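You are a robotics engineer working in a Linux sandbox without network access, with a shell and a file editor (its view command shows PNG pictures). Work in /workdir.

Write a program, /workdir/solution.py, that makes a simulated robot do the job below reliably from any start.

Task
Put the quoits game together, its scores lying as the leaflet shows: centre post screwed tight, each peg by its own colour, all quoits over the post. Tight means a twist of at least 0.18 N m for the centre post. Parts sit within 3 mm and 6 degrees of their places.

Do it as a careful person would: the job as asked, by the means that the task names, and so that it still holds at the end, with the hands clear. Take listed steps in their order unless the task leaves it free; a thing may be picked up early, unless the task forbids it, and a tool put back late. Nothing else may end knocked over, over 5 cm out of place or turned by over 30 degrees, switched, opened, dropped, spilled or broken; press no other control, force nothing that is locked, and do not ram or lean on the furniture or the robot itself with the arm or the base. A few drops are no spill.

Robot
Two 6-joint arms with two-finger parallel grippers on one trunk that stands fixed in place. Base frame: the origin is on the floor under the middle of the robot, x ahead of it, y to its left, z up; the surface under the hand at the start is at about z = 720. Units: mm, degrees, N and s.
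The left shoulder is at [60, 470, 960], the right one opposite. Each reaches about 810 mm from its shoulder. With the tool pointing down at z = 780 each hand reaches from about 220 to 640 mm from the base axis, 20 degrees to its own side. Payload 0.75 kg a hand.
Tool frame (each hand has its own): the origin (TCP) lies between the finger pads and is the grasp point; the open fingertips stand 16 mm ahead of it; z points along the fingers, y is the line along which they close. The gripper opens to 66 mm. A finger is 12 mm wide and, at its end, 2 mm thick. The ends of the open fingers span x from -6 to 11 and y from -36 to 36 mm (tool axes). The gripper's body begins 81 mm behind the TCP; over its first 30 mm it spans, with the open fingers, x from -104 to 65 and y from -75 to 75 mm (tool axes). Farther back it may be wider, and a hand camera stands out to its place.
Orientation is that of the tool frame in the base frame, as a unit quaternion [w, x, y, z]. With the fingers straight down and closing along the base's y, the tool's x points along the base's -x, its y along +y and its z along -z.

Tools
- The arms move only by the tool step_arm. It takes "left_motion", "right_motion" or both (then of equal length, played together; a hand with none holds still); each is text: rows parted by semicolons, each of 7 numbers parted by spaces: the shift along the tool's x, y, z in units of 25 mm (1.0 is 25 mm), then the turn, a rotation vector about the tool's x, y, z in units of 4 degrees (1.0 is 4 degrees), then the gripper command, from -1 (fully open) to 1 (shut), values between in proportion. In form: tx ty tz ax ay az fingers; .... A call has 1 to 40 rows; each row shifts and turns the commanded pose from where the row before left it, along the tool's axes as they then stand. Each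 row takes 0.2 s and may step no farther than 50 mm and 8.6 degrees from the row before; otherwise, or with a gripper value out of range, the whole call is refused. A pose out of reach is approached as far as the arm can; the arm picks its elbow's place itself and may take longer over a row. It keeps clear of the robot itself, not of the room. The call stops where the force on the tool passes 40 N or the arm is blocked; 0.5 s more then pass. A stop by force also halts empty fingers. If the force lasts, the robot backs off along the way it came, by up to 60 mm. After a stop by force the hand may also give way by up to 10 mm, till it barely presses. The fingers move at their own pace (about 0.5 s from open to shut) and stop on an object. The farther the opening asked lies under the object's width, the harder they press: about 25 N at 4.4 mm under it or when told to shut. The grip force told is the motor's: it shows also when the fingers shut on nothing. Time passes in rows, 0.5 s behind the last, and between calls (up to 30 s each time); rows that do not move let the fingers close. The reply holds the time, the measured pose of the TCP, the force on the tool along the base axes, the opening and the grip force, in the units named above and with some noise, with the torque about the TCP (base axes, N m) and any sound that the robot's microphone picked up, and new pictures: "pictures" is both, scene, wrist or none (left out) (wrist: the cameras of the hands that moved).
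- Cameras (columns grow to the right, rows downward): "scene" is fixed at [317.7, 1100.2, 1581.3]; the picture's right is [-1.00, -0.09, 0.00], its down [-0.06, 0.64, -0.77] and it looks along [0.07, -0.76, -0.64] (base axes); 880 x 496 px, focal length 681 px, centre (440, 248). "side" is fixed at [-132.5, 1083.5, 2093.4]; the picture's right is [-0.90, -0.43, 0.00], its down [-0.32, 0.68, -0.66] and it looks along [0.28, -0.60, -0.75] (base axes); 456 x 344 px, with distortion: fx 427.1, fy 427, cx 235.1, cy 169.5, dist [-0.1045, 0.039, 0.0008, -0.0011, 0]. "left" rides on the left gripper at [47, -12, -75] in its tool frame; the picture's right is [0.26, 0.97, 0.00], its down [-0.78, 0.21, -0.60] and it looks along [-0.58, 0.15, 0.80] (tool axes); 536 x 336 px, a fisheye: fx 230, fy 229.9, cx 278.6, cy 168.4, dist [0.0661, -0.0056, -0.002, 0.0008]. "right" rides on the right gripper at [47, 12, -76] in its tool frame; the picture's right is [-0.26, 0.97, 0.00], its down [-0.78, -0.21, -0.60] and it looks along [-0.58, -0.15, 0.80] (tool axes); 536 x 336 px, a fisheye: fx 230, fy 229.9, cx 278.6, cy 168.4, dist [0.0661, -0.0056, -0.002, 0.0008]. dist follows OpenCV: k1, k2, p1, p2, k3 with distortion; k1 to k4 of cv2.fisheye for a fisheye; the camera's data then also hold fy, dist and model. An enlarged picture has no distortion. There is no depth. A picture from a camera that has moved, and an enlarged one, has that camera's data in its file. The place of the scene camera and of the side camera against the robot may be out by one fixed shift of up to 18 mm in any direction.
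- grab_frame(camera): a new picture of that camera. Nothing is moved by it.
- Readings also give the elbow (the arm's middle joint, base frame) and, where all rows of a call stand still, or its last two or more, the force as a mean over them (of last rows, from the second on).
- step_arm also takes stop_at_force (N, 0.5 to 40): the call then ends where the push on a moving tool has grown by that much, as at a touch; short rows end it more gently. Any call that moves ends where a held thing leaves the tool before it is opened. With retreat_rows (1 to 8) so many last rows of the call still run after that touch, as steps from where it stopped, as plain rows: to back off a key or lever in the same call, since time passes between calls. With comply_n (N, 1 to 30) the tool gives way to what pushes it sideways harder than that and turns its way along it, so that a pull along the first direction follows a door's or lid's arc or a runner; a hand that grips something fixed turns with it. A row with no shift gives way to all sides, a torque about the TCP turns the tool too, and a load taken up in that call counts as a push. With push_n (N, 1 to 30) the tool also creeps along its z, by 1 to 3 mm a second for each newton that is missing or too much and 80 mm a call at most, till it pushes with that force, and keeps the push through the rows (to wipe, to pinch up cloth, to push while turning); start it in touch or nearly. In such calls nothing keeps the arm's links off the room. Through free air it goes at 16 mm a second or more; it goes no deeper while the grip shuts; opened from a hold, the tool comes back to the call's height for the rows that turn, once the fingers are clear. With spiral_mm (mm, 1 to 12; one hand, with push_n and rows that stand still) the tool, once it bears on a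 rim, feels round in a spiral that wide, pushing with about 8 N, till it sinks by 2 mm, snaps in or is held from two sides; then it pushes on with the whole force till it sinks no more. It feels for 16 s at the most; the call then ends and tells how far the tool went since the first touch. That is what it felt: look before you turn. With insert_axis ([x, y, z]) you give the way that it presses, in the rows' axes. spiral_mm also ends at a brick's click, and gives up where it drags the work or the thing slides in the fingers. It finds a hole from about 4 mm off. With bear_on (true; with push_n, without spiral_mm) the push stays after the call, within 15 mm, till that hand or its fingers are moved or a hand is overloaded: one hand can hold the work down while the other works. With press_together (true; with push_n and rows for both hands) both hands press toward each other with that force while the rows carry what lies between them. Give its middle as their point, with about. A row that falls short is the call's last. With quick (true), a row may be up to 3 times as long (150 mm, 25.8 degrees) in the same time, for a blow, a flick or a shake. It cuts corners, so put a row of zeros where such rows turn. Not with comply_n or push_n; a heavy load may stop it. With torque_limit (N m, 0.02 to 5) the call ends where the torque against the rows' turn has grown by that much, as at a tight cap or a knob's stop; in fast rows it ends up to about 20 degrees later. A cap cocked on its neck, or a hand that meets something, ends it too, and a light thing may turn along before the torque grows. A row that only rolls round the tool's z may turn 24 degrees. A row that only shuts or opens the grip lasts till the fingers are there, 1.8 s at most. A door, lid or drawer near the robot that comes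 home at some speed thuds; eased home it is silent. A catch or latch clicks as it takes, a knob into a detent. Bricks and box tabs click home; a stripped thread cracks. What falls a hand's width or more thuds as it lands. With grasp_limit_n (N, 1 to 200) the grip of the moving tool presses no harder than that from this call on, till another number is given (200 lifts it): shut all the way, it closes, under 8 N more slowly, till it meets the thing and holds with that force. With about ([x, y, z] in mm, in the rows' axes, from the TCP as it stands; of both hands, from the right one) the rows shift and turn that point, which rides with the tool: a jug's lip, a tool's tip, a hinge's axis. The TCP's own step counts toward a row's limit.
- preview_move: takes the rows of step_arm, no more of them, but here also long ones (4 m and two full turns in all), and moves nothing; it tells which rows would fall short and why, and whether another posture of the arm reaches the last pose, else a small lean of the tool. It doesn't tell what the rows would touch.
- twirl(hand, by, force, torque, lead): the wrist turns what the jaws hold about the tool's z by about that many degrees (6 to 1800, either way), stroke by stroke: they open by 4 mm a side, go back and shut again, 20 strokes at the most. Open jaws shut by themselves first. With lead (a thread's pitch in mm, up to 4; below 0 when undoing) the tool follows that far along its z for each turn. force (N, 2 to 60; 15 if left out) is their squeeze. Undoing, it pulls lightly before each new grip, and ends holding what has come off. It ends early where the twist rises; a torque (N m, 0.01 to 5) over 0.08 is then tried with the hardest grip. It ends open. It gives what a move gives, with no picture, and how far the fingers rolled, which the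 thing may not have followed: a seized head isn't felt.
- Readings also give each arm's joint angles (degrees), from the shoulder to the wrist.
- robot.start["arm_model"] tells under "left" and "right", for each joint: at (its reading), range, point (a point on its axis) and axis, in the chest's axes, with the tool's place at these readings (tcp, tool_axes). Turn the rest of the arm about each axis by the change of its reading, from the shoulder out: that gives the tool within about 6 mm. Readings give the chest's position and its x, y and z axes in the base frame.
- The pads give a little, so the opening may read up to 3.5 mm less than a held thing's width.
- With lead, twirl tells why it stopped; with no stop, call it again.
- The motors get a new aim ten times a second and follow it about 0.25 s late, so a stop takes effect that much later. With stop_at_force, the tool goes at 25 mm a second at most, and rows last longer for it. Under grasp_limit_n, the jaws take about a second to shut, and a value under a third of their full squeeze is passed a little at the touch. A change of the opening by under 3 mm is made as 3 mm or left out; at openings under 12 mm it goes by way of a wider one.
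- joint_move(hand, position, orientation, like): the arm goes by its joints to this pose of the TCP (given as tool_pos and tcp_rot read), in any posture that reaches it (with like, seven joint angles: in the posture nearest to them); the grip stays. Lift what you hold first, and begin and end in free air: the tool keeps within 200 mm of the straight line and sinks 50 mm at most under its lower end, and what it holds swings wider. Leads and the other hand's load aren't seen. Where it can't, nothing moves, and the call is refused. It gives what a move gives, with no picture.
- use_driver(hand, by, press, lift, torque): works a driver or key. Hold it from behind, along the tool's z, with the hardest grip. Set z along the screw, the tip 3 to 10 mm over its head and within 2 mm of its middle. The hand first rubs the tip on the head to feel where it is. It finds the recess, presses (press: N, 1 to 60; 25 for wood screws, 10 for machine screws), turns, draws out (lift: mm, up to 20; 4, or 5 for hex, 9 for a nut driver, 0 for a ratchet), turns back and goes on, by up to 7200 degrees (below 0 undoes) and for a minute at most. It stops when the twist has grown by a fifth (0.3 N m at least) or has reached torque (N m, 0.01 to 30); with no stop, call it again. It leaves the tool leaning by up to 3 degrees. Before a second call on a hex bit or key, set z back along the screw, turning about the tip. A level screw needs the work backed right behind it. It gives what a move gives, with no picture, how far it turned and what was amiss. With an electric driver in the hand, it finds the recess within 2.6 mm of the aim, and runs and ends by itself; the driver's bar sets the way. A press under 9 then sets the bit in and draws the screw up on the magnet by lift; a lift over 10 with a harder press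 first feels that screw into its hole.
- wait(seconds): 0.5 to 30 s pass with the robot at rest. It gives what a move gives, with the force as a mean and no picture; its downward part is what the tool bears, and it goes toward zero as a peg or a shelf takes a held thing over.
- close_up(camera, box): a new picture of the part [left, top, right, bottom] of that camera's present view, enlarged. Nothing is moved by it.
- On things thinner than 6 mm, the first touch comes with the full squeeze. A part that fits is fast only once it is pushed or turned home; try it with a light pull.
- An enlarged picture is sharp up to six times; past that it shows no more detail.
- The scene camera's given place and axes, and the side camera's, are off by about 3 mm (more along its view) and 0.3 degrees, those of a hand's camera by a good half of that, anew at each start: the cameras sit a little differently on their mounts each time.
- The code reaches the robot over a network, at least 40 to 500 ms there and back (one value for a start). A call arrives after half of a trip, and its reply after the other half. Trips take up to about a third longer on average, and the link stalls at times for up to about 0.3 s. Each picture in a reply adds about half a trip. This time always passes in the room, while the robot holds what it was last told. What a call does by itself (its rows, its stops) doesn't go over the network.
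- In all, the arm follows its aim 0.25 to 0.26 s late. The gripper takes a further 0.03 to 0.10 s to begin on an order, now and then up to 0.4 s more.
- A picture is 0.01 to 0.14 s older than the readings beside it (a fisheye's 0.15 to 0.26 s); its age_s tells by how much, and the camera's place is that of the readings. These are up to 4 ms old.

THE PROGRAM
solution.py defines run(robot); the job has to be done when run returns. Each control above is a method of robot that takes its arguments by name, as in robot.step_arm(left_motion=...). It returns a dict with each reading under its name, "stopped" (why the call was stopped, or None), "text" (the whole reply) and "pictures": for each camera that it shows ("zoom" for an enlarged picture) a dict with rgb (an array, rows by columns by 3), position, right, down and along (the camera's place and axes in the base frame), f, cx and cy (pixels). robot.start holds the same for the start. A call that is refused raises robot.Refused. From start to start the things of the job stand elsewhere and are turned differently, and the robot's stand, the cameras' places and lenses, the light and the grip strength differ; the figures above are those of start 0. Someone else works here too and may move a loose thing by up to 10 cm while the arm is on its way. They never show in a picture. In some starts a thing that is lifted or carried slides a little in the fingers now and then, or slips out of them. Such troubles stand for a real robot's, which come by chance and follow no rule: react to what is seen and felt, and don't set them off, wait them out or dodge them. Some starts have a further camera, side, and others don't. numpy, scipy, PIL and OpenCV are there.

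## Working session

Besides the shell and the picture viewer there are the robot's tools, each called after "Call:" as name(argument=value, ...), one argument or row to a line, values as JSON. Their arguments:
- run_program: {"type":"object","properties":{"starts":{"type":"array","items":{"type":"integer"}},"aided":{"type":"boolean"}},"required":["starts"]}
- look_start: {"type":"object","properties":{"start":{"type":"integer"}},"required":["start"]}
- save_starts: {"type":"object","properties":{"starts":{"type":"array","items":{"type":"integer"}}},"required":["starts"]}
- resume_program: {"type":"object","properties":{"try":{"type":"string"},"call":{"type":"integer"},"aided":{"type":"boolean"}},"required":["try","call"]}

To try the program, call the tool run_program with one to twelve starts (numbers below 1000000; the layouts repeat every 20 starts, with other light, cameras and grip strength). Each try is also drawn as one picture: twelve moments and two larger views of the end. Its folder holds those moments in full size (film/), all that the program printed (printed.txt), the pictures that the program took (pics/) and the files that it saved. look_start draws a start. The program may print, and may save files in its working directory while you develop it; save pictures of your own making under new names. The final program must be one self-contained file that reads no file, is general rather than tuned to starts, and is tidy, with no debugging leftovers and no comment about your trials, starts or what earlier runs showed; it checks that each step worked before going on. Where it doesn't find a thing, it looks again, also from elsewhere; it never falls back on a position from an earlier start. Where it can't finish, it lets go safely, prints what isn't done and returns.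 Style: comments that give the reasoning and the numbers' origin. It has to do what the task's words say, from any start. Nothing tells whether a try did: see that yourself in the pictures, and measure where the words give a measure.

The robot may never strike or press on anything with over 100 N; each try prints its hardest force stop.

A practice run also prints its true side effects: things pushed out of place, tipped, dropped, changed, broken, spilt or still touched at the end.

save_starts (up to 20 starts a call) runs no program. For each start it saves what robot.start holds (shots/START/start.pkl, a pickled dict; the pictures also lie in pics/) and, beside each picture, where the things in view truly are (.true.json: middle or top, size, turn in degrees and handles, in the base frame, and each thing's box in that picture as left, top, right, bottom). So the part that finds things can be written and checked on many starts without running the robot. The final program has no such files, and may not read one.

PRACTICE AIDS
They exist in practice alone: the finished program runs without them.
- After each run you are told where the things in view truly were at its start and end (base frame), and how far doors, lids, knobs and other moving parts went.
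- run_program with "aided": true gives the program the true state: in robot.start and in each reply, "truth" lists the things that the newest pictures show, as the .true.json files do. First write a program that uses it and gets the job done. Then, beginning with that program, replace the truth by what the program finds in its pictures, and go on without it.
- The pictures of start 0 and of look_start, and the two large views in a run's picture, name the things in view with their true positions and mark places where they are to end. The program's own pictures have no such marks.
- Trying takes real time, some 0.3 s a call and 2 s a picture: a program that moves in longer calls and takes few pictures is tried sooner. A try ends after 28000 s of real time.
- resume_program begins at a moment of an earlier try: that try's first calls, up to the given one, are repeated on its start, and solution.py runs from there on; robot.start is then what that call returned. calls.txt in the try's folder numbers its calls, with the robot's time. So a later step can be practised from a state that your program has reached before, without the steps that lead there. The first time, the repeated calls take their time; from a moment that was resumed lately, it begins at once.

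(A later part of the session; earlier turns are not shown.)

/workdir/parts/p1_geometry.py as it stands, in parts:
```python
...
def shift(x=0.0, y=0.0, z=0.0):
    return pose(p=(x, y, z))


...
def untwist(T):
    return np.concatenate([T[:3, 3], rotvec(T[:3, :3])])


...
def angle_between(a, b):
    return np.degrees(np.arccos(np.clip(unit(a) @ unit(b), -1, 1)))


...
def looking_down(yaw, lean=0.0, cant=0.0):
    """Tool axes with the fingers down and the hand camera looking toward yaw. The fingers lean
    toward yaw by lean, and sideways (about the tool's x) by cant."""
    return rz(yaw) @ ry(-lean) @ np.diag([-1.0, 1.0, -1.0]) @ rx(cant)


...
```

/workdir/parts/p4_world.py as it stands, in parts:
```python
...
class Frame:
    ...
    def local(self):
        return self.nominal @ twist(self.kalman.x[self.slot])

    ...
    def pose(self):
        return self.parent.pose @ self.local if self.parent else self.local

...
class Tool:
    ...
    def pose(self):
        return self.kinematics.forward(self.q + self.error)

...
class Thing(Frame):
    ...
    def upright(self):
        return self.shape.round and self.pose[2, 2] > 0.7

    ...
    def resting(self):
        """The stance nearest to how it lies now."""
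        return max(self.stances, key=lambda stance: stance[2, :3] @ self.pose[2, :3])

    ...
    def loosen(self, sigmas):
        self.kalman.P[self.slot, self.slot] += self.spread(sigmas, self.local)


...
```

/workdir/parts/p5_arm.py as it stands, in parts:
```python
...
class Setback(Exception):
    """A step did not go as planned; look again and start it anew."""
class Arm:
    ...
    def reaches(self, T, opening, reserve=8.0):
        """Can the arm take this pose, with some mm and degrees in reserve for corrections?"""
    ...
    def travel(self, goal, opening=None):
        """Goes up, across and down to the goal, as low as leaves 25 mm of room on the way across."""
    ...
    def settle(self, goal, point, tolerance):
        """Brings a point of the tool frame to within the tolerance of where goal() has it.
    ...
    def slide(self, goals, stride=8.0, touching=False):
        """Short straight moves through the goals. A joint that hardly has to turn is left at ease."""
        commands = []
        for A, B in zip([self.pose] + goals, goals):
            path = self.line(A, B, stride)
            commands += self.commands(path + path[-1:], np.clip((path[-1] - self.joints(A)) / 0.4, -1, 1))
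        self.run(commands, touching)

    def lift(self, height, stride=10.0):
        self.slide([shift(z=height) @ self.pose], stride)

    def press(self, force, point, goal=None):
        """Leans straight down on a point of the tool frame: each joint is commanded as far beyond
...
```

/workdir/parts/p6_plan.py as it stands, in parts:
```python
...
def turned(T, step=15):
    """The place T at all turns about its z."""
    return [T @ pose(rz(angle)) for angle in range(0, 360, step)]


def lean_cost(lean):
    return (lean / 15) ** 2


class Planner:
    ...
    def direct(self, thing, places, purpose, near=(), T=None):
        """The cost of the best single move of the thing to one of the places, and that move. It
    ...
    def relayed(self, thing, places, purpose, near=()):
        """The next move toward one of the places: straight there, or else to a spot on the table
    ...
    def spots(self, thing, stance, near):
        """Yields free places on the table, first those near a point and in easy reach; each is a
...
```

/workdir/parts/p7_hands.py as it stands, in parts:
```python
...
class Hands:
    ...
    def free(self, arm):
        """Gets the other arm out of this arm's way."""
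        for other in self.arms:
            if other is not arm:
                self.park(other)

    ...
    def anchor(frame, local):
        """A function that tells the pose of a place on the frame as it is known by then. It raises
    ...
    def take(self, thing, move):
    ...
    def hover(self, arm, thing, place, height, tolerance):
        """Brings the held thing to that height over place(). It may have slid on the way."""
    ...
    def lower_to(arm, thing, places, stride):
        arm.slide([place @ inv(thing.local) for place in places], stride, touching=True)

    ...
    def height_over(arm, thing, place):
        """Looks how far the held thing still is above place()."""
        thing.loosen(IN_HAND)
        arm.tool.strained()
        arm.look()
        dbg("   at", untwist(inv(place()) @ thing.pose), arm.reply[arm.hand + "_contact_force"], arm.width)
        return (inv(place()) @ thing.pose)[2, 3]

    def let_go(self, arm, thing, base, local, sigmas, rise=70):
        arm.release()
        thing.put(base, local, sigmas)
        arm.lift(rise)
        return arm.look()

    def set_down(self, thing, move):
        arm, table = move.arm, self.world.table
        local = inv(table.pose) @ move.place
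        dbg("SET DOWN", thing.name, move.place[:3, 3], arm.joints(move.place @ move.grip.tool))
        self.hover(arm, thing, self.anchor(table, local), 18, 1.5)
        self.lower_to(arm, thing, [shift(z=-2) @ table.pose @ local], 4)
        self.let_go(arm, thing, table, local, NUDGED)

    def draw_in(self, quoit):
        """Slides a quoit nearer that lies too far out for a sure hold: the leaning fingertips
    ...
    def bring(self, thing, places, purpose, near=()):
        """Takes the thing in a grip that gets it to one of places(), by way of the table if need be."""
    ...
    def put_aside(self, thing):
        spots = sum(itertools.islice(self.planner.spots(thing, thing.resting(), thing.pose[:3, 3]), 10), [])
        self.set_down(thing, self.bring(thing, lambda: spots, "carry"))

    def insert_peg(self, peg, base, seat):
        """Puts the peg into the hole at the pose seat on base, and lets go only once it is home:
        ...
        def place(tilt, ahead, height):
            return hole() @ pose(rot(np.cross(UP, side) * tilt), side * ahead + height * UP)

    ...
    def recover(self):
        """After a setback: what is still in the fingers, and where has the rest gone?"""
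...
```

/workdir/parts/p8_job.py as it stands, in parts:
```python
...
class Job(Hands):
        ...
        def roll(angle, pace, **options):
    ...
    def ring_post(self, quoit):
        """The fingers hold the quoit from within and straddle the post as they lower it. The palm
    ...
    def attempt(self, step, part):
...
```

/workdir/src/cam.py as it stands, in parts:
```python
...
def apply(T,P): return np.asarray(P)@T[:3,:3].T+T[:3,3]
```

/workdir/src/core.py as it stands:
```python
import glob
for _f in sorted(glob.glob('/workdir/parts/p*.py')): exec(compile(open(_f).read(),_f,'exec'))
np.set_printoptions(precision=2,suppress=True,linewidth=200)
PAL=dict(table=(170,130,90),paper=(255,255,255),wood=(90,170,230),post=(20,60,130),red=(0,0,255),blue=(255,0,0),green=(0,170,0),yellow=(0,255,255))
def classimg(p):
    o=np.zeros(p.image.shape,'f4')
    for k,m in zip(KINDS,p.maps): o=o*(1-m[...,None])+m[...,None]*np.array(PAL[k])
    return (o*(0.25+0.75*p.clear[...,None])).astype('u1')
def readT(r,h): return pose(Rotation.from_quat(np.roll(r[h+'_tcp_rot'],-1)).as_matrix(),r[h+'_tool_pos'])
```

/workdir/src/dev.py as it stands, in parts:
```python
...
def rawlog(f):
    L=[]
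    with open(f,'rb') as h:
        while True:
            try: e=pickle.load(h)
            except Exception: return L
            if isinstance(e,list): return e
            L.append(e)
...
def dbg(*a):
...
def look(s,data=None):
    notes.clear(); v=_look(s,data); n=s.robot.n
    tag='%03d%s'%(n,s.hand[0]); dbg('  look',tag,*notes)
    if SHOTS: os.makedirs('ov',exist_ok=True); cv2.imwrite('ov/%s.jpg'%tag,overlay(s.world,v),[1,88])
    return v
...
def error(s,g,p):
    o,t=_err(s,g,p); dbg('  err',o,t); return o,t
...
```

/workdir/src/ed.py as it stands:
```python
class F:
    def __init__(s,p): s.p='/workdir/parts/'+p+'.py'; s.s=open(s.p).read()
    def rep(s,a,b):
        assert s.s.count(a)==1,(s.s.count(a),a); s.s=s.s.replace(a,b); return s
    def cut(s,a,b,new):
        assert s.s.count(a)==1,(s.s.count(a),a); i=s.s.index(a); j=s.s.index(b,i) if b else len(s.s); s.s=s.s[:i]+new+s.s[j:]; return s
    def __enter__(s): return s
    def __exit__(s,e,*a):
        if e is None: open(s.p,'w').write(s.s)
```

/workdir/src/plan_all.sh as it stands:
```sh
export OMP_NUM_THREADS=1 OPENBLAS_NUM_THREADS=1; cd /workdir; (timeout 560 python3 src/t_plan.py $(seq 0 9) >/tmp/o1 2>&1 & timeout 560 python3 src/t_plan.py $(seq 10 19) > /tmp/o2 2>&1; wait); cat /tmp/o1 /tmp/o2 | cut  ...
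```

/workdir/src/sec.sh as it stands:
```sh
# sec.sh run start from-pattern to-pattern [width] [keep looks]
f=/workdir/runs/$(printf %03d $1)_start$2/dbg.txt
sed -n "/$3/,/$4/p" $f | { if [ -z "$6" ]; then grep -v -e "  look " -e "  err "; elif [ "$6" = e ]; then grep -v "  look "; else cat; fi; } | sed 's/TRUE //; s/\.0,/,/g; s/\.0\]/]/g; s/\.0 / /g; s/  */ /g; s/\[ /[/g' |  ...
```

```bash
cd /workdir; cat > src/t_jumps.py <<'EOF'
# jumps of things that are not near a hand (the other person), and the drift of the cross
import sys,glob; sys.path.insert(0,'/workdir/src')
from dev import *
for d in sorted(glob.glob('/workdir/runs/%03d_start*'%int(sys.argv[1]))):
    L=rawlog(d+'/log.pkl'); last=None; out=[]
    steps={int(l.split('call')[1].split()[0]):l.split()[1][:3] for l in open(d+'/dbg.txt') if l.startswith('STEP')}; pn=None
    for n,(name,k,r) in enumerate(L[:620]):
        u=[u for u in (r.get('truth') or () if isinstance(r,dict) else ()) if 'lower' in u['name']]
        if n in steps and steps[n]!=pn: out.append(steps[n]); pn=steps[n]
        if u and pn not in(None,'upp'):
            c=np.array(u[0]['centre']+[u[0]['yaw']])
            if last is None or abs(c-last).max()>7: out.append('%d:%d,%d,%d/%d'%(n,*c[:2],c[2]-739,c[3])); last=c
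    print(d[-2:],*out[:22])
EOF
python3 src/t_jumps.py 27
```

```text
10 upp cen 95:351,104,0/135 red 279:352,105,32/135 282:336,118,0/134 blu gre yel quo
11 upp cen 91:371,97,0/44 red blu gre yel 384:367,105,6/43 385:374,100,32/43 388:352,123,0/44 468:355,115,0/46 quo
12 upp cen 109:351,85,0/-45 red blu gre yel quo
13 upp cen 74:346,104,0/-45 185:343,115,0/-46 209:344,114,0/-54 red blu 308:342,118,8/-58 309:346,111,36/-58 312:325,144,109/-62 314:315,160,116/-30 316:316,154,114/-81 319:324,146,113/-60 321:318,157,117/-27 323:323,147,115/-84 326:332,139,113/-63 328:323,156,118/-28 330:325,144,116/-86 333:332,140,114/-64 335:326,157,118/-29 337:323,146,115/-88 340:333,143,112/-66
14 upp cen 66:333,79,0/135 red blu 272:333,83,11/134 273:333,85,33/134 276:349,67,0/134 gre yel quo
15 upp cen 90:328,61,0/135 red blu 296:322,69,0/133 gre yel gre 386:316,65,19/134 389:310,66,99/151 391:325,49,109/178 393:294,71,108/125 396:315,58,105/151 398:330,50,106/174 400:295,71,106/127 403:316,59,103/151 405:327,49,107/175 407:293,72,106/128 410:314,61,103/152 412:325,50,106/176 414:291,73,106/128
16 upp cen 166:349,86,0/46 red blu gre yel 465:344,94,0/46 quo
17 upp cen 43:357,94,0/-123 red blu gre yel quo
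18 upp cen 87:368,109,0/-45 red 243:359,118,11/-48 244:357,123,32/-49 247:378,99,0/-49 blu gre yel quo
19 upp cen 126:354,59,0/135 red blu gre 404:352,67,0/131 yel quo
t3 upp cen 112:357,78,0/-45 250:347,79,0/-54 red blu 408:345,87,7/-53 409:358,70,50/-55 412:324,119,109/-58 414:310,122,116/-26 416:319,128,117/-85 418:519,238,145/13 420:528,245,144/67 422:506,268,145/-66 425:371,113,119/-101 427:357,127,121/-72 429:364,109,115/-138 431:521,233,138/26 433:546,245,145/93 435:507,263,147/-63 438:376,108,120/-105 440:361,124,122/-76
t9 upp cen 119:403,245,0/45 red blu gre yel quo
```

```bash
cd /workdir; cat runs/027*/dbg.txt | grep -v -e look -e err | grep -A1 'press 7' | tr -d '[],' | awk '$1=="press"{h=$5} $1=="at"{if($4>12.9||h>12.9) printf "%.1f/%.1f ", h,$4}' | cut -c1-700
```

```text
12.9/14.4 12.2/13.0 13.4/14.2 17.3/18.0 17.9/18.4 14.9/16.5 19.9/18.7 13.7/13.8 9.6/13.3 16.7/17.7 18.6/18.3 12.5/14.3 13.2/10.9 12.7/13.1 13.1/14.2 12.4/13.1 17.4/19.1 17.3/18.2 17.8/18.6 18.3/19.9 16.9/18.9 11.0/13.6 
```

```bash
cd /workdir; cat > /tmp/e4.py <<'EOF'
import sys; sys.path.insert(0,'/workdir/src')
from ed import F
with F('p6_plan') as f:
    f.rep("floor - 1, 33), 33))","floor + 0.5, 33), 33))")
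    f.rep('''                options.append((lean_cost(lean) + (spot / 30) ** 2 + abs(cant), tool, opening))
''','''                # With the joint on their far side from the camera, the fingers hide most of the other bar.
                hidden = purpose == "fit" and (inv(tool) @ T)[0, 3] < 0
                blind = hidden * (3 if lean < 0 and abs(spot) + lean < 40 else 12)
                options.append((lean_cost(lean) + (spot / 30) ** 2 + abs(cant) + blind, tool, opening))
''')
    f.rep('''        else:
            radius, length = (POST''','''        elif purpose == "press":
            # The fingertips, a little apart, centre on the dome; when they lean, their lower edge bears.
            for yaw, lean in itertools.product(range(0, 360, 15), (0, 10, -10, 20, -20, 30)):
                R, tip = looking_down(yaw, lean), (3 + np.clip(lean / 4, -3.5, 3.5), 0, FINGERTIP)
                options.append((2 * lean_cost(lean), pose(R, apply(T, PEG_LENGTH * UP) - R @ tip), 5))
        else:
            radius, length = (POST''')
    f.rep('''                if put is not None and grip.cost + pick + put < best[0]:
                    best = grip.cost + pick + put, Move(arm, grip, place)''','''                if put is not None and grip.cost + pick + put + arm.parked / 2 < best[0]:
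                    best = grip.cost + pick + put + arm.parked / 2, Move(arm, grip, place)''')
    f.rep("if grip.cost + 0.7 >= best[0]:","if grip.cost + 0.8 >= best[0]:")
with F('p7_hands') as f:
    f.cut('''    def insert_peg(self''','''    def recover(self''','''    def insert_peg(self, peg, base, seat):
        """Puts the peg into the hole at the pose seat on base, and lets go only once it is in: let
        go on the rim, it would topple and roll off. What the camera misjudges changes with the side
        that it looks from, so after two misses the hand takes another."""
        seats = turned(seat)
        for _ in range(3):
            move = self.bring(peg, lambda: [base.pose @ T for T in seats], "fit" if peg.upright() else "stand")
            chosen = inv(base.pose) @ move.place
            if any(self.feel_in(move.arm, peg, base, chosen, tilt) for tilt in (12, -12)):
                return self.let_go(move.arm, peg, base, shift(z=5) @ seat, SEATED)
            seats = [T for T in seats if angle_between(T[:3, 0], chosen[:3, 0]) > 50]
        raise Setback("the %s doesn't go into its hole" % peg.name)

    def feel_in(self, arm, peg, base, seat, tilt):
        """One try at a hole; True if the peg went in, else it is lifted off again.

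        The tenon has 0.4 mm of play a side, less than the arm can hold to. So the peg is tilted till
        its edge dips into the hole, drawn across to the far rim and raised: that finds the hole from
        2 mm off. It tilts along the fingers' closing line, as it swings the other way."""
        side = inv(peg.local)[:3, 1]

        def askew(angle, ahead, height):
            return seat @ pose(rot(np.cross(UP, side) * angle), side * ahead + height * UP)

        if not arm.reaches(base.pose @ askew(tilt, 0, 25) @ inv(peg.local), arm.width, 3.0):
            tilt = 0
        dbg("PLANT", tilt)
        self.hover(arm, peg, self.anchor(base, askew(tilt, -tilt / 4, 0)), 25, 0.8)
        held = peg.local  # it may swing as it goes in; the hand must not follow that
        steps = (tilt, -tilt / 4, 15), (tilt, tilt / 4, 13), (tilt / 2, tilt / 6, 12), (0, tilt / 12, 11)
        self.lower_to(arm, peg, [base.pose @ askew(*step) for step in steps], 1.5)
        # A peg sticks from 4 mm deep on, and lifting it then would lift the cross: so in doubt it
        # is pressed harder before it is taken to be on the rim.
        for forces, limit in (((4, 7), TENON_LENGTH), ((10, 13, 16), TENON_LENGTH - 1.5)):
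            for force in forces:
                height = (inv(base.pose @ seat) @ arm.pose @ held)[2, 3]
                arm.press(force, PAD, base.pose @ askew(0, 0, max(height - 3, -1)) @ inv(held))
                dbg("     press", force, untwist(inv(base.pose @ seat) @ arm.pose @ held), arm.reply[arm.hand + "_contact_force"])
            arm.press(0, PAD)
            base.loosen(NUDGED)
            if self.height_over(arm, peg, lambda: base.pose @ seat) > limit:
                arm.lift(25, 4)
                return False
        return True

    def empty_hands(self, keep=None):
        for arm in self.arms:
            if arm.held in self.world.pegs and arm.held is not keep:
                self.insert_peg(arm.held, self.world.rack, self.racked[arm.held])
            elif arm.held and arm.held is not keep:
                self.put_aside(arm.held)

''')
    f.rep("shift(z=5) @ seat, SEATED)","shift(z=3) @ seat, SEATED)")
    f.rep('''            chosen = inv(base.pose) @ move.place
''','''            chosen = min(seats, key=lambda T: angle_between((base.pose @ T)[:3, 0], move.place[:3, 0]))
''')
with F('p8_job') as f:
    f.rep("GAP, TILT = 2.5, 5.0","GAP, TILT = 2.0, 4.5")
    f.cut('''        """Tight, or at least''','''    def prepare_site''','''        """Tight in two goes, or at least as tight as the fingers get it in five."""
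        return sum(twist > self.TIGHT for twist in self.twists) >= 2 or len(self.twists) >= 5

''')
    f.rep("for _ in range(12):\n            if not arm.grip:","for _ in range(14):\n            if not arm.grip:")
    f.cut('''        firm = []''','''    def ring_post(''','''        firm = []  # the twists read since the post met its seat; it turns 10 degrees more at most
        while side * arm.aim[5] < self.STROKE - 1 and len(firm) < (4 if max(firm, default=0) > 1.5 * self.TIGHT else 8):
            if len(firm) in (4, 6):  # a weak grip needs all its friction for the twist
                arm.press(14 - len(firm), (0, 0, 0))
            beyond = roll(4, 2) - np.median(self.drags)
            firm += [beyond] * bool(firm or beyond > 0.12)  # four times the reading's noise
        if len(firm) >= 4:
            self.twists.append(max(firm))
            dbg("TWIST", self.twists[-1])

    def plant_peg(self, peg):
        lower, seat = self.world.lower, self.seats[peg]
        off = inv(lower.pose @ seat) @ peg.pose
        in_hole = not peg.missing and peg.upright() and np.linalg.norm(off[:2, 3]) < 6 and off[2, 3] < TENON_LENGTH - 2
        if peg.parent is self.world.table and in_hole:
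            peg.put(lower, seat, SEATED)
        if peg.parent is not lower:
            self.insert_peg(peg, lower, seat)
        self.faulty.append(peg)
        self.press_home(peg)

    def press_home(self, peg):
        """A peg takes up to 25 N to go home, more than the grip holds, so it is pressed from above.
        The joints' friction takes about 6 N off what is asked."""
        world, seat = self.world, self.seats[peg]
        self.empty_hands()
        T = world.lower.pose @ seat
        move = self.planner.direct(peg, [T], "press", T=T)[1]
        if move is None:
            raise Setback("no arm gets onto the %s" % peg.name)
        arm, tip, goal = move.arm, (3, 0, FINGERTIP), self.anchor(world.lower, seat @ move.grip.tool)
        dbg("TAMP", arm.hand, untwist(move.grip.tool))
        self.line_up(arm, goal, move.grip.opening, TENON_LENGTH + 5, 1.0)
        arm.slide([shift(z=peg.local[2, 3] - seat[2, 3]) @ goal()], 2.6, touching=True)
        for force in (7, 13, 19, 25, 30, 34):
            offset, _ = arm.error(goal(), tip)
            if offset[2] > 6 or np.linalg.norm(offset[:2]) > 8:  # sliding off the dome
                break
            arm.press(force, tip, shift(z=max(-offset[2] - 3, -1)) @ goal())
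            dbg("     tamp", force, arm.reply[arm.hand + "_contact_force"], arm.width)
            dbg("TRUTH", self, peg.name.split()[0])
        arm.press(0, tip)
        world.lower.loosen(NUDGED)
        peg.put(world.lower, seat, SEATED)
        arm.lift(50, 6)
        arm.look()

''')
    f.rep('''                print("%s: %s" % (part.name, why))
''','''                if str(why) not in told:
                    told.add(str(why))
                    print("%s: %s" % (part.name, why))
''')
    f.rep('''    def attempt(self, step, part):
''','''    def attempt(self, step, part):
        told = set()
''')
with F('p7_hands') as f:
    f.cut('''    def reach_for(self''','''    def take(self''','''    def line_up(self, arm, goal, opening, height, tolerance):
        """Looks at goal() from above, and brings the empty fingers to that height over it."""
        self.free(arm)
        arm.travel(shift(z=height + 65) @ goal(), FULL_OPENING)
        arm.look()
        arm.opening = opening
        arm.settle(lambda: shift(z=height) @ goal(), PAD, tolerance)

    def reach_for(self, arm, goal, opening, height):
        self.line_up(arm, goal, opening, height, 1.3)
        arm.slide([goal()], 6, touching=True)

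''')
EOF
python3 /tmp/e4.py; grep -n 'move.place' parts/*.py; bash src/sec.sh 27 16 'STEP quoit 3' 'SETBACK' 140 l | tail -8
```

```text
parts/p7_hands.py:179:        local = inv(table.pose) @ move.place
parts/p7_hands.py:180:        dbg("SET DOWN", thing.name, move.place[:3, 3], arm.joints(move.place @ move.grip.tool))
parts/p7_hands.py:226:            if any(move.place is place for place in options):
parts/p7_hands.py:242:            chosen = min(seats, key=lambda T: angle_between((base.pose @ T)[:3, 0], move.place[:3, 0]))
parts/p8_job.py:84:        arm, place = move.arm, self.anchor(lower, inv(lower.pose) @ move.place)
parts/p8_job.py:219:        arm, place = move.arm, self.anchor(lower, inv(lower.pose) @ move.place)
INSPECT green peg [-0.4 -0.85 1.41 -2.59 0.68 0. ] True 0
INSPECT yellow peg [-0.03 -0.19 0.57 0.01 1.12 -0. ] True 0
 red quoit peg [261, 10, 770] yaw -84 tilt 0 [727, 813]
 blue quoit peg [425, 179, 770] yaw -55 tilt 0 [727, 813]
 green quoit peg [258, 177, 770] yaw -128 tilt 2 [727, 814]
 yellow quoit peg [429, 13, 770] yaw -70 tilt 0 [727, 813]
 centre post [343, 95, 795] yaw -80 tilt 0 [744, 847]
END 575 1137.0
```

```bash
cd /workdir; cat > /tmp/e5.py <<'EOF'
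import sys; sys.path.insert(0,'/workdir/src')
from ed import F
with F('p7_hands') as f:
    f.cut('''    def set_down(self''','''    def draw_in(''','''    def set_down(self, arm, thing, spot):
        table = self.world.table
        dbg("SET DOWN", thing.name, spot[:3, 3])
        self.hover(arm, thing, self.anchor(table, spot), 18, 1.5)
        self.lower_to(arm, thing, [shift(z=-2) @ table.pose @ spot], 4)
        self.let_go(arm, thing, table, spot, NUDGED)

''')
    f.rep('''    def bring(self, thing, places, purpose, near=()):
        """Takes the thing in a grip that gets it to one of places(), by way of the table if need be."""
''','''    def bring(self, thing, base, seats, purpose, near=()):
        """Takes the thing in a grip that gets it to one of the seats on base, by way of the table
        if need be. Returns the arm that holds it, and that seat."""
''')
    f.rep('''            options = places()
            move = self.planner.relayed(thing, options, purpose, near) if options else None
''','''            places = [base.pose @ seat for seat in seats]
            move = self.planner.relayed(thing, places, purpose, near) if places else None
''')
    f.cut('''            if any(move.place is place''','''    def insert_peg(''','''            for place, seat in zip(places, seats):
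                if place is move.place:
                    return move.arm, seat
            self.set_down(move.arm, thing, inv(self.world.table.pose) @ move.place)
        raise Setback("the %s doesn't get within reach" % thing.name)

    def carry(self, thing, places, purpose="carry"):
        """Moves the thing to one of these places on the table."""
        table = self.world.table
        arm, spot = self.bring(thing, table, [inv(table.pose) @ place for place in places], purpose)
        self.set_down(arm, thing, spot)

    def put_aside(self, thing):
        self.carry(thing, sum(itertools.islice(self.planner.spots(thing, thing.resting(), thing.pose[:3, 3]), 10), []))

''')
    f.cut('''            move = self.bring(peg''','''            seats = [T for T''','''            arm, chosen = self.bring(peg, base, seats, "fit" if peg.upright() else "stand")
            if any(self.feel_in(arm, peg, base, chosen, tilt) for tilt in (12, -12)):
                return self.let_go(arm, peg, base, shift(z=3) @ seat, SEATED)
''')
with F('p8_job') as f:
    f.rep('''self.set_down(world.lower, self.bring(world.lower, lambda: [planner.site], "carry"))''','self.carry(world.lower, [planner.site])')
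    f.rep('''arm = self.bring(upper, lambda: [lower.pose @ seat], "fit").arm''','''arm, _ = self.bring(upper, lower, [seat], "fit")''')
    f.cut('''        move = self.bring(post, lambda: spots''','''    def mount_post''','''        post.stances = [post.stances[0], np.eye(4)]
        self.carry(post, spots, "stand")

''')
    f.cut('''        move = self.bring(post, lambda: turned''','''        for _ in range(4):''','''        arm, seat = self.bring(post, lower, turned(self.seats[post]), "screw")
        place = self.anchor(lower, seat)
''')
    f.cut('''        move = self.bring(quoit''','''        dbg("RING")''','''        arm, seat = self.bring(quoit, lower, turned(shift(z=above)), "fit", [world.post, *world.quoits])
        place = self.anchor(lower, seat)
''')
EOF
python3 /tmp/e5.py; grep -B7 -A6 'SETBACK the lower' runs/027_start16/dbg.txt | cut -c1-140; bash src/plan_all.sh | cut -c1-150
```

```text
  look 519r upp:53/1.00 gre:53/1.00 yel:58/0.93 cen:36/0.86 q3:45/0.00
  look 521r upp:114/0.99 gre:76/1.00 yel:80/0.95 q3:50/0.36
  err [-1.68  2.55 -1.63] [-0.14  0.37  0.  ]
  err [-2.23 -1.4  -4.53] [-0.41  0.25 -0.07]
  err [-1.03 -1.28 -1.64] [-0.41 -0.03 -0.04]
  err [-0.57 -0.39 -0.63] [-0.12  0.11  0.18]
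  look 525r upp:136/0.98GATE! gre:79/0.72 yel:77/0.96GATE! q1:36/0.00! q3:51/0.43
SETBACK the lower bar is not where it was
STEP quoit 3 call 525 clock 1024.6
SEEK lower bar 0
  look 528r upp:105/0.70 gre:60/1.00 yel:33/1.00 q2:74/0.96 q3:48/0.44 rac:49/1.00
RING
  look 530r upp:71/0.89 gre:52/1.00 yel:65/0.94 cen:37/0.89 q3:49/0.27
  look 532r upp:115/0.96 gre:79/1.00 yel:78/0.96 cen:38/0.74 q3:50/0.32
0 47s 417 calls 2704 rows site(1 409,200 -179) low/l1 >410,200 site(0 409,200 -179) upp/l7 cen/l1 >359,450 cen/l0 red/l0 blu/l0 gre/l0 yel/l0 q/r1 >32
1 43s 419 calls 2752 rows site(1 409,160 -75) low/l2 >410,160 site(0 409,160 -75) upp/l7 cen/l1 >330,210 cen/l0 red/l0 blu/l0 gre/l0 yel/l0 q/r1 >359,
2 15s 364 calls 2410 rows site(1 349,80 -44) low/l1 >350,80 site(0 349,80 -44) upp/l5 cen/l1 >330,240 cen/l0 red/l0 blu/l0 gre/l0 yel/l0 q/r2 q/r2 q/r
3 17s 402 calls 2643 rows site(1 349,79 -44) cen/l0 >375,295 low/l5 >350,79 site(0 349,79 -44) upp/r3 cen/l0 >415,344 cen/l0 >330,299 cen/l0 red/l0 bl
4 19s 393 calls 2550 rows site(1 349,120 135) low/l1 >350,120 site(0 349,120 135) upp/r3 cen/l1 >255,325 cen/l1 >329,240 cen/l0 red/l0 blu/l0 gre/l0 y
5 28s 438 calls 2799 rows site(1 409,159 0) q/r0 >360,-60 low/l1 >410,160 site(0 409,159 0) upp/r9 >270,-30 upp/l2 cen/l1 >329,390 cen/l0 red/l0 blu/l
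6 12s 347 calls 2354 rows site(0 383,50 38) upp/r5 cen/l0 >390,329 cen/l0 red/l0 blu/l0 gre/l0 yel/l2 q/r2 q/r1 q/r4 ok
7 28s 433 calls 2875 rows site(1 349,79 -135) upp/r0 >389,-119 low/l1 >350,79 site(0 349,79 -135) upp/r5 >510,0 upp/l3 cen/l5 >300,411 cen/l0 >330,329
8 16s 384 calls 2561 rows site(1 349,79 -45) upp/r2 >479,-330 low/l1 >350,80 site(0 349,79 -45) upp/r3 cen/l0 >360,240 cen/l0 red/l0 blu/l0 gre/l0 yel
9 55s 456 calls 2930 rows site(1 410,239 44) cen/l0 >494,64 low/l2 >409,240 site(0 410,239 44) upp/r11 >420,-90 upp/l5 cen/l1 >449,60 cen/l0 red/l0 bl
10 15s 402 calls 2592 rows site(1 349,99 134) cen/l0 >394,344 low/l1 >350,100 site(0 349,99 134) upp/r5 cen/l0 >364,285 cen/l0 >389,360 cen/l0 red/l0 
11 15s 398 calls 2519 rows site(1 369,100 45) upp/l0 >450,420 low/l2 >370,99 site(0 369,100 45) upp/l2 cen/l0 >364,195 cen/l0 >329,240 cen/l0 red/l0 b
12 17s 365 calls 2419 rows site(1 349,79 -44) low/l1 >350,80 site(0 349,79 -44) upp/r3 cen/l1 >390,330 cen/l0 red/l0 blu/l0 gre/l0 yel/l0 q/r2 q/r2 q/
13 14s 362 calls 2315 rows site(1 350,99 -44) low/l1 >350,100 site(0 350,99 -44) upp/r3 cen/l0 >329,329 cen/l0 red/l0 blu/l0 gre/l0 yel/l0 q/r2 q/r2 q
14 19s 365 calls 2489 rows site(1 329,79 -44) low/l1 >330,80 site(0 329,79 -44) upp/r4 cen/l0 >330,390 cen/l0 red/l0 blu/l0 gre/l0 yel/l0 q/r2 q/r1 q/
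15 19s 403 calls 2637 rows site(1 389,60 0) cen/l0 >330,231 low/r4 >390,59 site(0 389,60 0) upp/r3 cen/l0 >285,244 cen/l0 >299,210 cen/l0 red/l0 blu/l
16 16s 401 calls 2610 rows site(1 349,80 135) upp/l0 >539,180 low/l1 >350,80 site(0 349,80 44) upp/l2 cen/l0 >359,248 cen/l0 >330,300 cen/l0 red/l0 bl
17 13s 363 calls 2387 rows site(0 358,94 -123) upp/l4 cen/l1 >330,338 cen/l0 >390,360 cen/l0 red/l0 blu/l0 gre/l0 yel/l0 q/r2 q/r2 q/r2 ok
18 12s 363 calls 2370 rows site(1 369,100 -44) low/l1 >370,100 site(0 369,100 -44) upp/r7 cen/l1 >330,239 cen/l0 red/l0 blu/l0 gre/l0 yel/l0 q/r2 q/r2
19 18s 402 calls 2653 rows site(1 349,59 45) low/l1 >350,60 site(0 349,59 45) upp/l10 >450,-120 upp/r3 cen/l0 >334,165 cen/l0 >330,240 cen/l0 red/l0 b
```

```bash
cd /workdir; ls; wc -l parts/*.py; cat solution.py; cat src/core.py; cat src/dev.py
```

```text
parts
parts_bak1
parts_bak2
pics
runs
shots
solution.py
src
start0
sv
v
   152 parts/p1_geometry.py
   234 parts/p2_shapes.py
   202 parts/p3_vision.py
   407 parts/p4_world.py
   271 parts/p5_arm.py
   218 parts/p6_plan.py
   305 parts/p7_hands.py
   306 parts/p8_job.py
  2095 total
import os; os.environ["OMP_NUM_THREADS"]=os.environ["OPENBLAS_NUM_THREADS"]="1"
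import sys; sys.path.insert(0,"/workdir/src")
from dev import *
cv2.setNumThreads(1)
def run(robot):
    rob=Rec(robot); core.run(rob); dbg('END',rob.n,rob.clock)
import glob
for _f in sorted(glob.glob('/workdir/parts/p*.py')): exec(compile(open(_f).read(),_f,'exec'))
np.set_printoptions(precision=2,suppress=True,linewidth=200)
PAL=dict(table=(170,130,90),paper=(255,255,255),wood=(90,170,230),post=(20,60,130),red=(0,0,255),blue=(255,0,0),green=(0,170,0),yellow=(0,255,255))
def classimg(p):
    o=np.zeros(p.image.shape,'f4')
    for k,m in zip(KINDS,p.maps): o=o*(1-m[...,None])+m[...,None]*np.array(PAL[k])
    return (o*(0.25+0.75*p.clear[...,None])).astype('u1')
def readT(r,h): return pose(Rotation.from_quat(np.roll(r[h+'_tcp_rot'],-1)).as_matrix(),r[h+'_tool_pos'])
# development hooks: overlays, logs
import sys; sys.path.insert(0,'/workdir/src')
import core, pickle, os, time
from core import *
def overlay(W,view,S=1.5):
    p=view.picture; im=cv2.resize(p.image[...,::-1].astype('u1'),None,fx=S,fy=S,interpolation=cv2.INTER_CUBIC)
    for t in W.things:
        if t.known:
            M=inv(view.camera.pose)@t.pose; pts=t.shape.edges(inv(M)[:3,3])[0]; px=p.project(apply(M,pts)); v=view.visibility(t,M)(pts,px)
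            for u in px[v]: cv2.circle(im,tuple(((u+.5)*S).astype(int)),0,(0,0,255) if t.misses else (255,0,255),-1)
    return im
class Rec:
    """wraps the robot, records calls and replies"""
    def __init__(s,robot):
        s.r=robot; s.start=robot.start; s.Refused=robot.Refused; s.truth=robot.start.get('truth'); s.n=0; s.clock=0
        s.f=None if isinstance(robot,Replay) else open('log.pkl','wb'); s.put('start',{},robot.start)
    def put(s,name,k,r):
        if not s.f: return
        if isinstance(r,dict): r=dict(r,pictures={c:dict(p,rgb=cv2.imencode('.png',p['rgb'])[1].tobytes()) for c,p in (r.get('pictures') or {}).items()})
        pickle.dump((name,k,r),s.f); s.f.flush()
    def __getattr__(s,name):
        def f(**k):
            s.n+=1
            try: r=getattr(s.r,name)(**k)
            except s.Refused as e: s.put(name,k,('refused',str(e))); raise
            s.put(name,k,r); s.truth=r.get('truth') or s.truth; s.clock=r.get('clock',0) or s.clock
            snd=[l for l in r.get('text','').split('\n') if 'sound' in l or 'heard' in l or 'microphone' in l]
            if snd: dbg('SOUND',s.n,*snd)
            return r
        return f
    def save(s): pass
def rawlog(f):
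    L=[]
    with open(f,'rb') as h:
        while True:
            try: e=pickle.load(h)
            except Exception: return L
            if isinstance(e,list): return e
            L.append(e)
def loadlog(f):
    L=rawlog(f)
    for _,_,r in L:
        if isinstance(r,dict):
            for p in (r.get('pictures') or {}).values(): p['rgb']=cv2.imdecode(np.frombuffer(p['rgb'],'u1'),1)
    return L
class Replay:
    class Refused(Exception): pass
    class End(BaseException): pass
    def __init__(s,f): s.log=loadlog(f); s.start=s.log[0][2]; s.n=0
    def __getattr__(s,name):
        def f(**k):
            s.n+=1
            if s.n>=len(s.log) or s.log[s.n][0]!=name: print('replay ends at',s.n,name); raise Replay.End()
            r=s.log[s.n][2]
            if isinstance(r,tuple): raise s.Refused(r[1])
            return r
        return f
LOG=None; SHOTS=True
def dbg(*a):
    global LOG
    if LOG is None: LOG=open('dbg.txt','w')
    if a[0]=='PEEK':
        if a[1].robot.truth: a[1].robot.grab_frame(camera=a[2].hand); dbg('        T',*['%s y%s'%(u['name'][:12],u['yaw']) for u in a[1].robot.truth if any(k in u['name'] for k in a[3:])])
        return
    if a[0]=='TRUTH': return tr(a[1].robot,*a[2:])
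    if a[0]=='STEP':
        J=a[2]; save_ck(J); a=('STEP',a[1],'call',J.robot.n,'clock',J.robot.__dict__.get('clock'))
    print(*[round(float(x),2) if isinstance(x,(float,np.floating)) else x for x in a],file=LOG); LOG.flush()
core.dbg=dbg
_look=Arm.look; _track=World.track; _search=World.search; _fit=View.fit; _absorb=World.absorb
notes=[]; last={}
def fit(s,t,M,sp):
    f=_fit(s,t,M,sp); last['f']=f; last['gate']=''; return f
def absorb(s,t,c,f):
    r=_absorb(s,t,c,f); last['gate']='' if r else 'GATE'; return r
def nm(t): return t.name[:3] if t.name[0]!='q' else 'q'+t.name[-1]
def track(s,t,v):
    last['f']=None; r=_track(s,t,v); f=last['f']
    if f and f.in_view>=24: notes.append('%s:%d/%.2f%s%s'%(nm(t),f.in_view,f.quality,last['gate'],{True:'',False:'!',None:'?'}[r]))
    return r
def search(s,t,v):
    r=_search(s,t,v)
    if r: notes.append('FOUND-%s%s'%(nm(t),apply(t.pose,t.shape.middle).round()))
    return r
def look(s,data=None):
    notes.clear(); v=_look(s,data); n=s.robot.n
    tag='%03d%s'%(n,s.hand[0]); dbg('  look',tag,*notes)
    if SHOTS: os.makedirs('ov',exist_ok=True); cv2.imwrite('ov/%s.jpg'%tag,overlay(s.world,v),[1,88])
    return v
Arm.look=look; World.track=track; World.search=search; View.fit=fit; World.absorb=absorb
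_err=Arm.error
def error(s,g,p):
    o,t=_err(s,g,p); dbg('  err',o,t); return o,t
Arm.error=error
def compare(W,rob):
    for t in W.things:
        if t.known and rob.truth:
            c=apply(t.pose,t.shape.middle); key=t.name.split()[0]
            c2=[u for u in rob.truth if key in u['name'] and ('peg' in u['name'])==('peg' in t.name)]
            if c2:
                u=min(c2,key=lambda u:np.linalg.norm(c-u['centre'])); dbg('   cmp',t.name,c.round(1),'true',u['centre'],'yaw %.1f'%heading(t.pose[:,0]),u['yaw'],u['tilt'])
_play=Arm.play
JOINTS=False
def play(s,path,**k):
    a0,q0=s.aim,s.tool.q; r=_play(s,path,**k)
    if JOINTS: dbg('     n%d'%len(path),'back',path[min(1,len(path)-1)]-a0,'daim',path[-1]-a0,'dq',s.tool.q-q0,'lag',path[-1]-s.tool.q)
    return r
Arm.play=play
class _P(pickle.Pickler):
    def persistent_id(s,o): return 'robot' if isinstance(o,Rec) else 'view' if isinstance(o,View) else None
def save_ck(J,f=None):
    with open(f or 'ck_%03d.pkl'%J.robot.n,'wb') as h: _P(h).dump(J)
def load_ck(f,rob):
    u=pickle.Unpickler(open(f,'rb')); u.persistent_load=lambda k:rob if k=='robot' else None; return u.load()
def tr(rob,*keys):
    for u in rob.truth or ():
        if any(k in u['name'] for k in keys): dbg('      TRUE',u['name'],u['centre'],'yaw',u['yaw'],'tilt',u['tilt'],u['foot_top_z'])
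```

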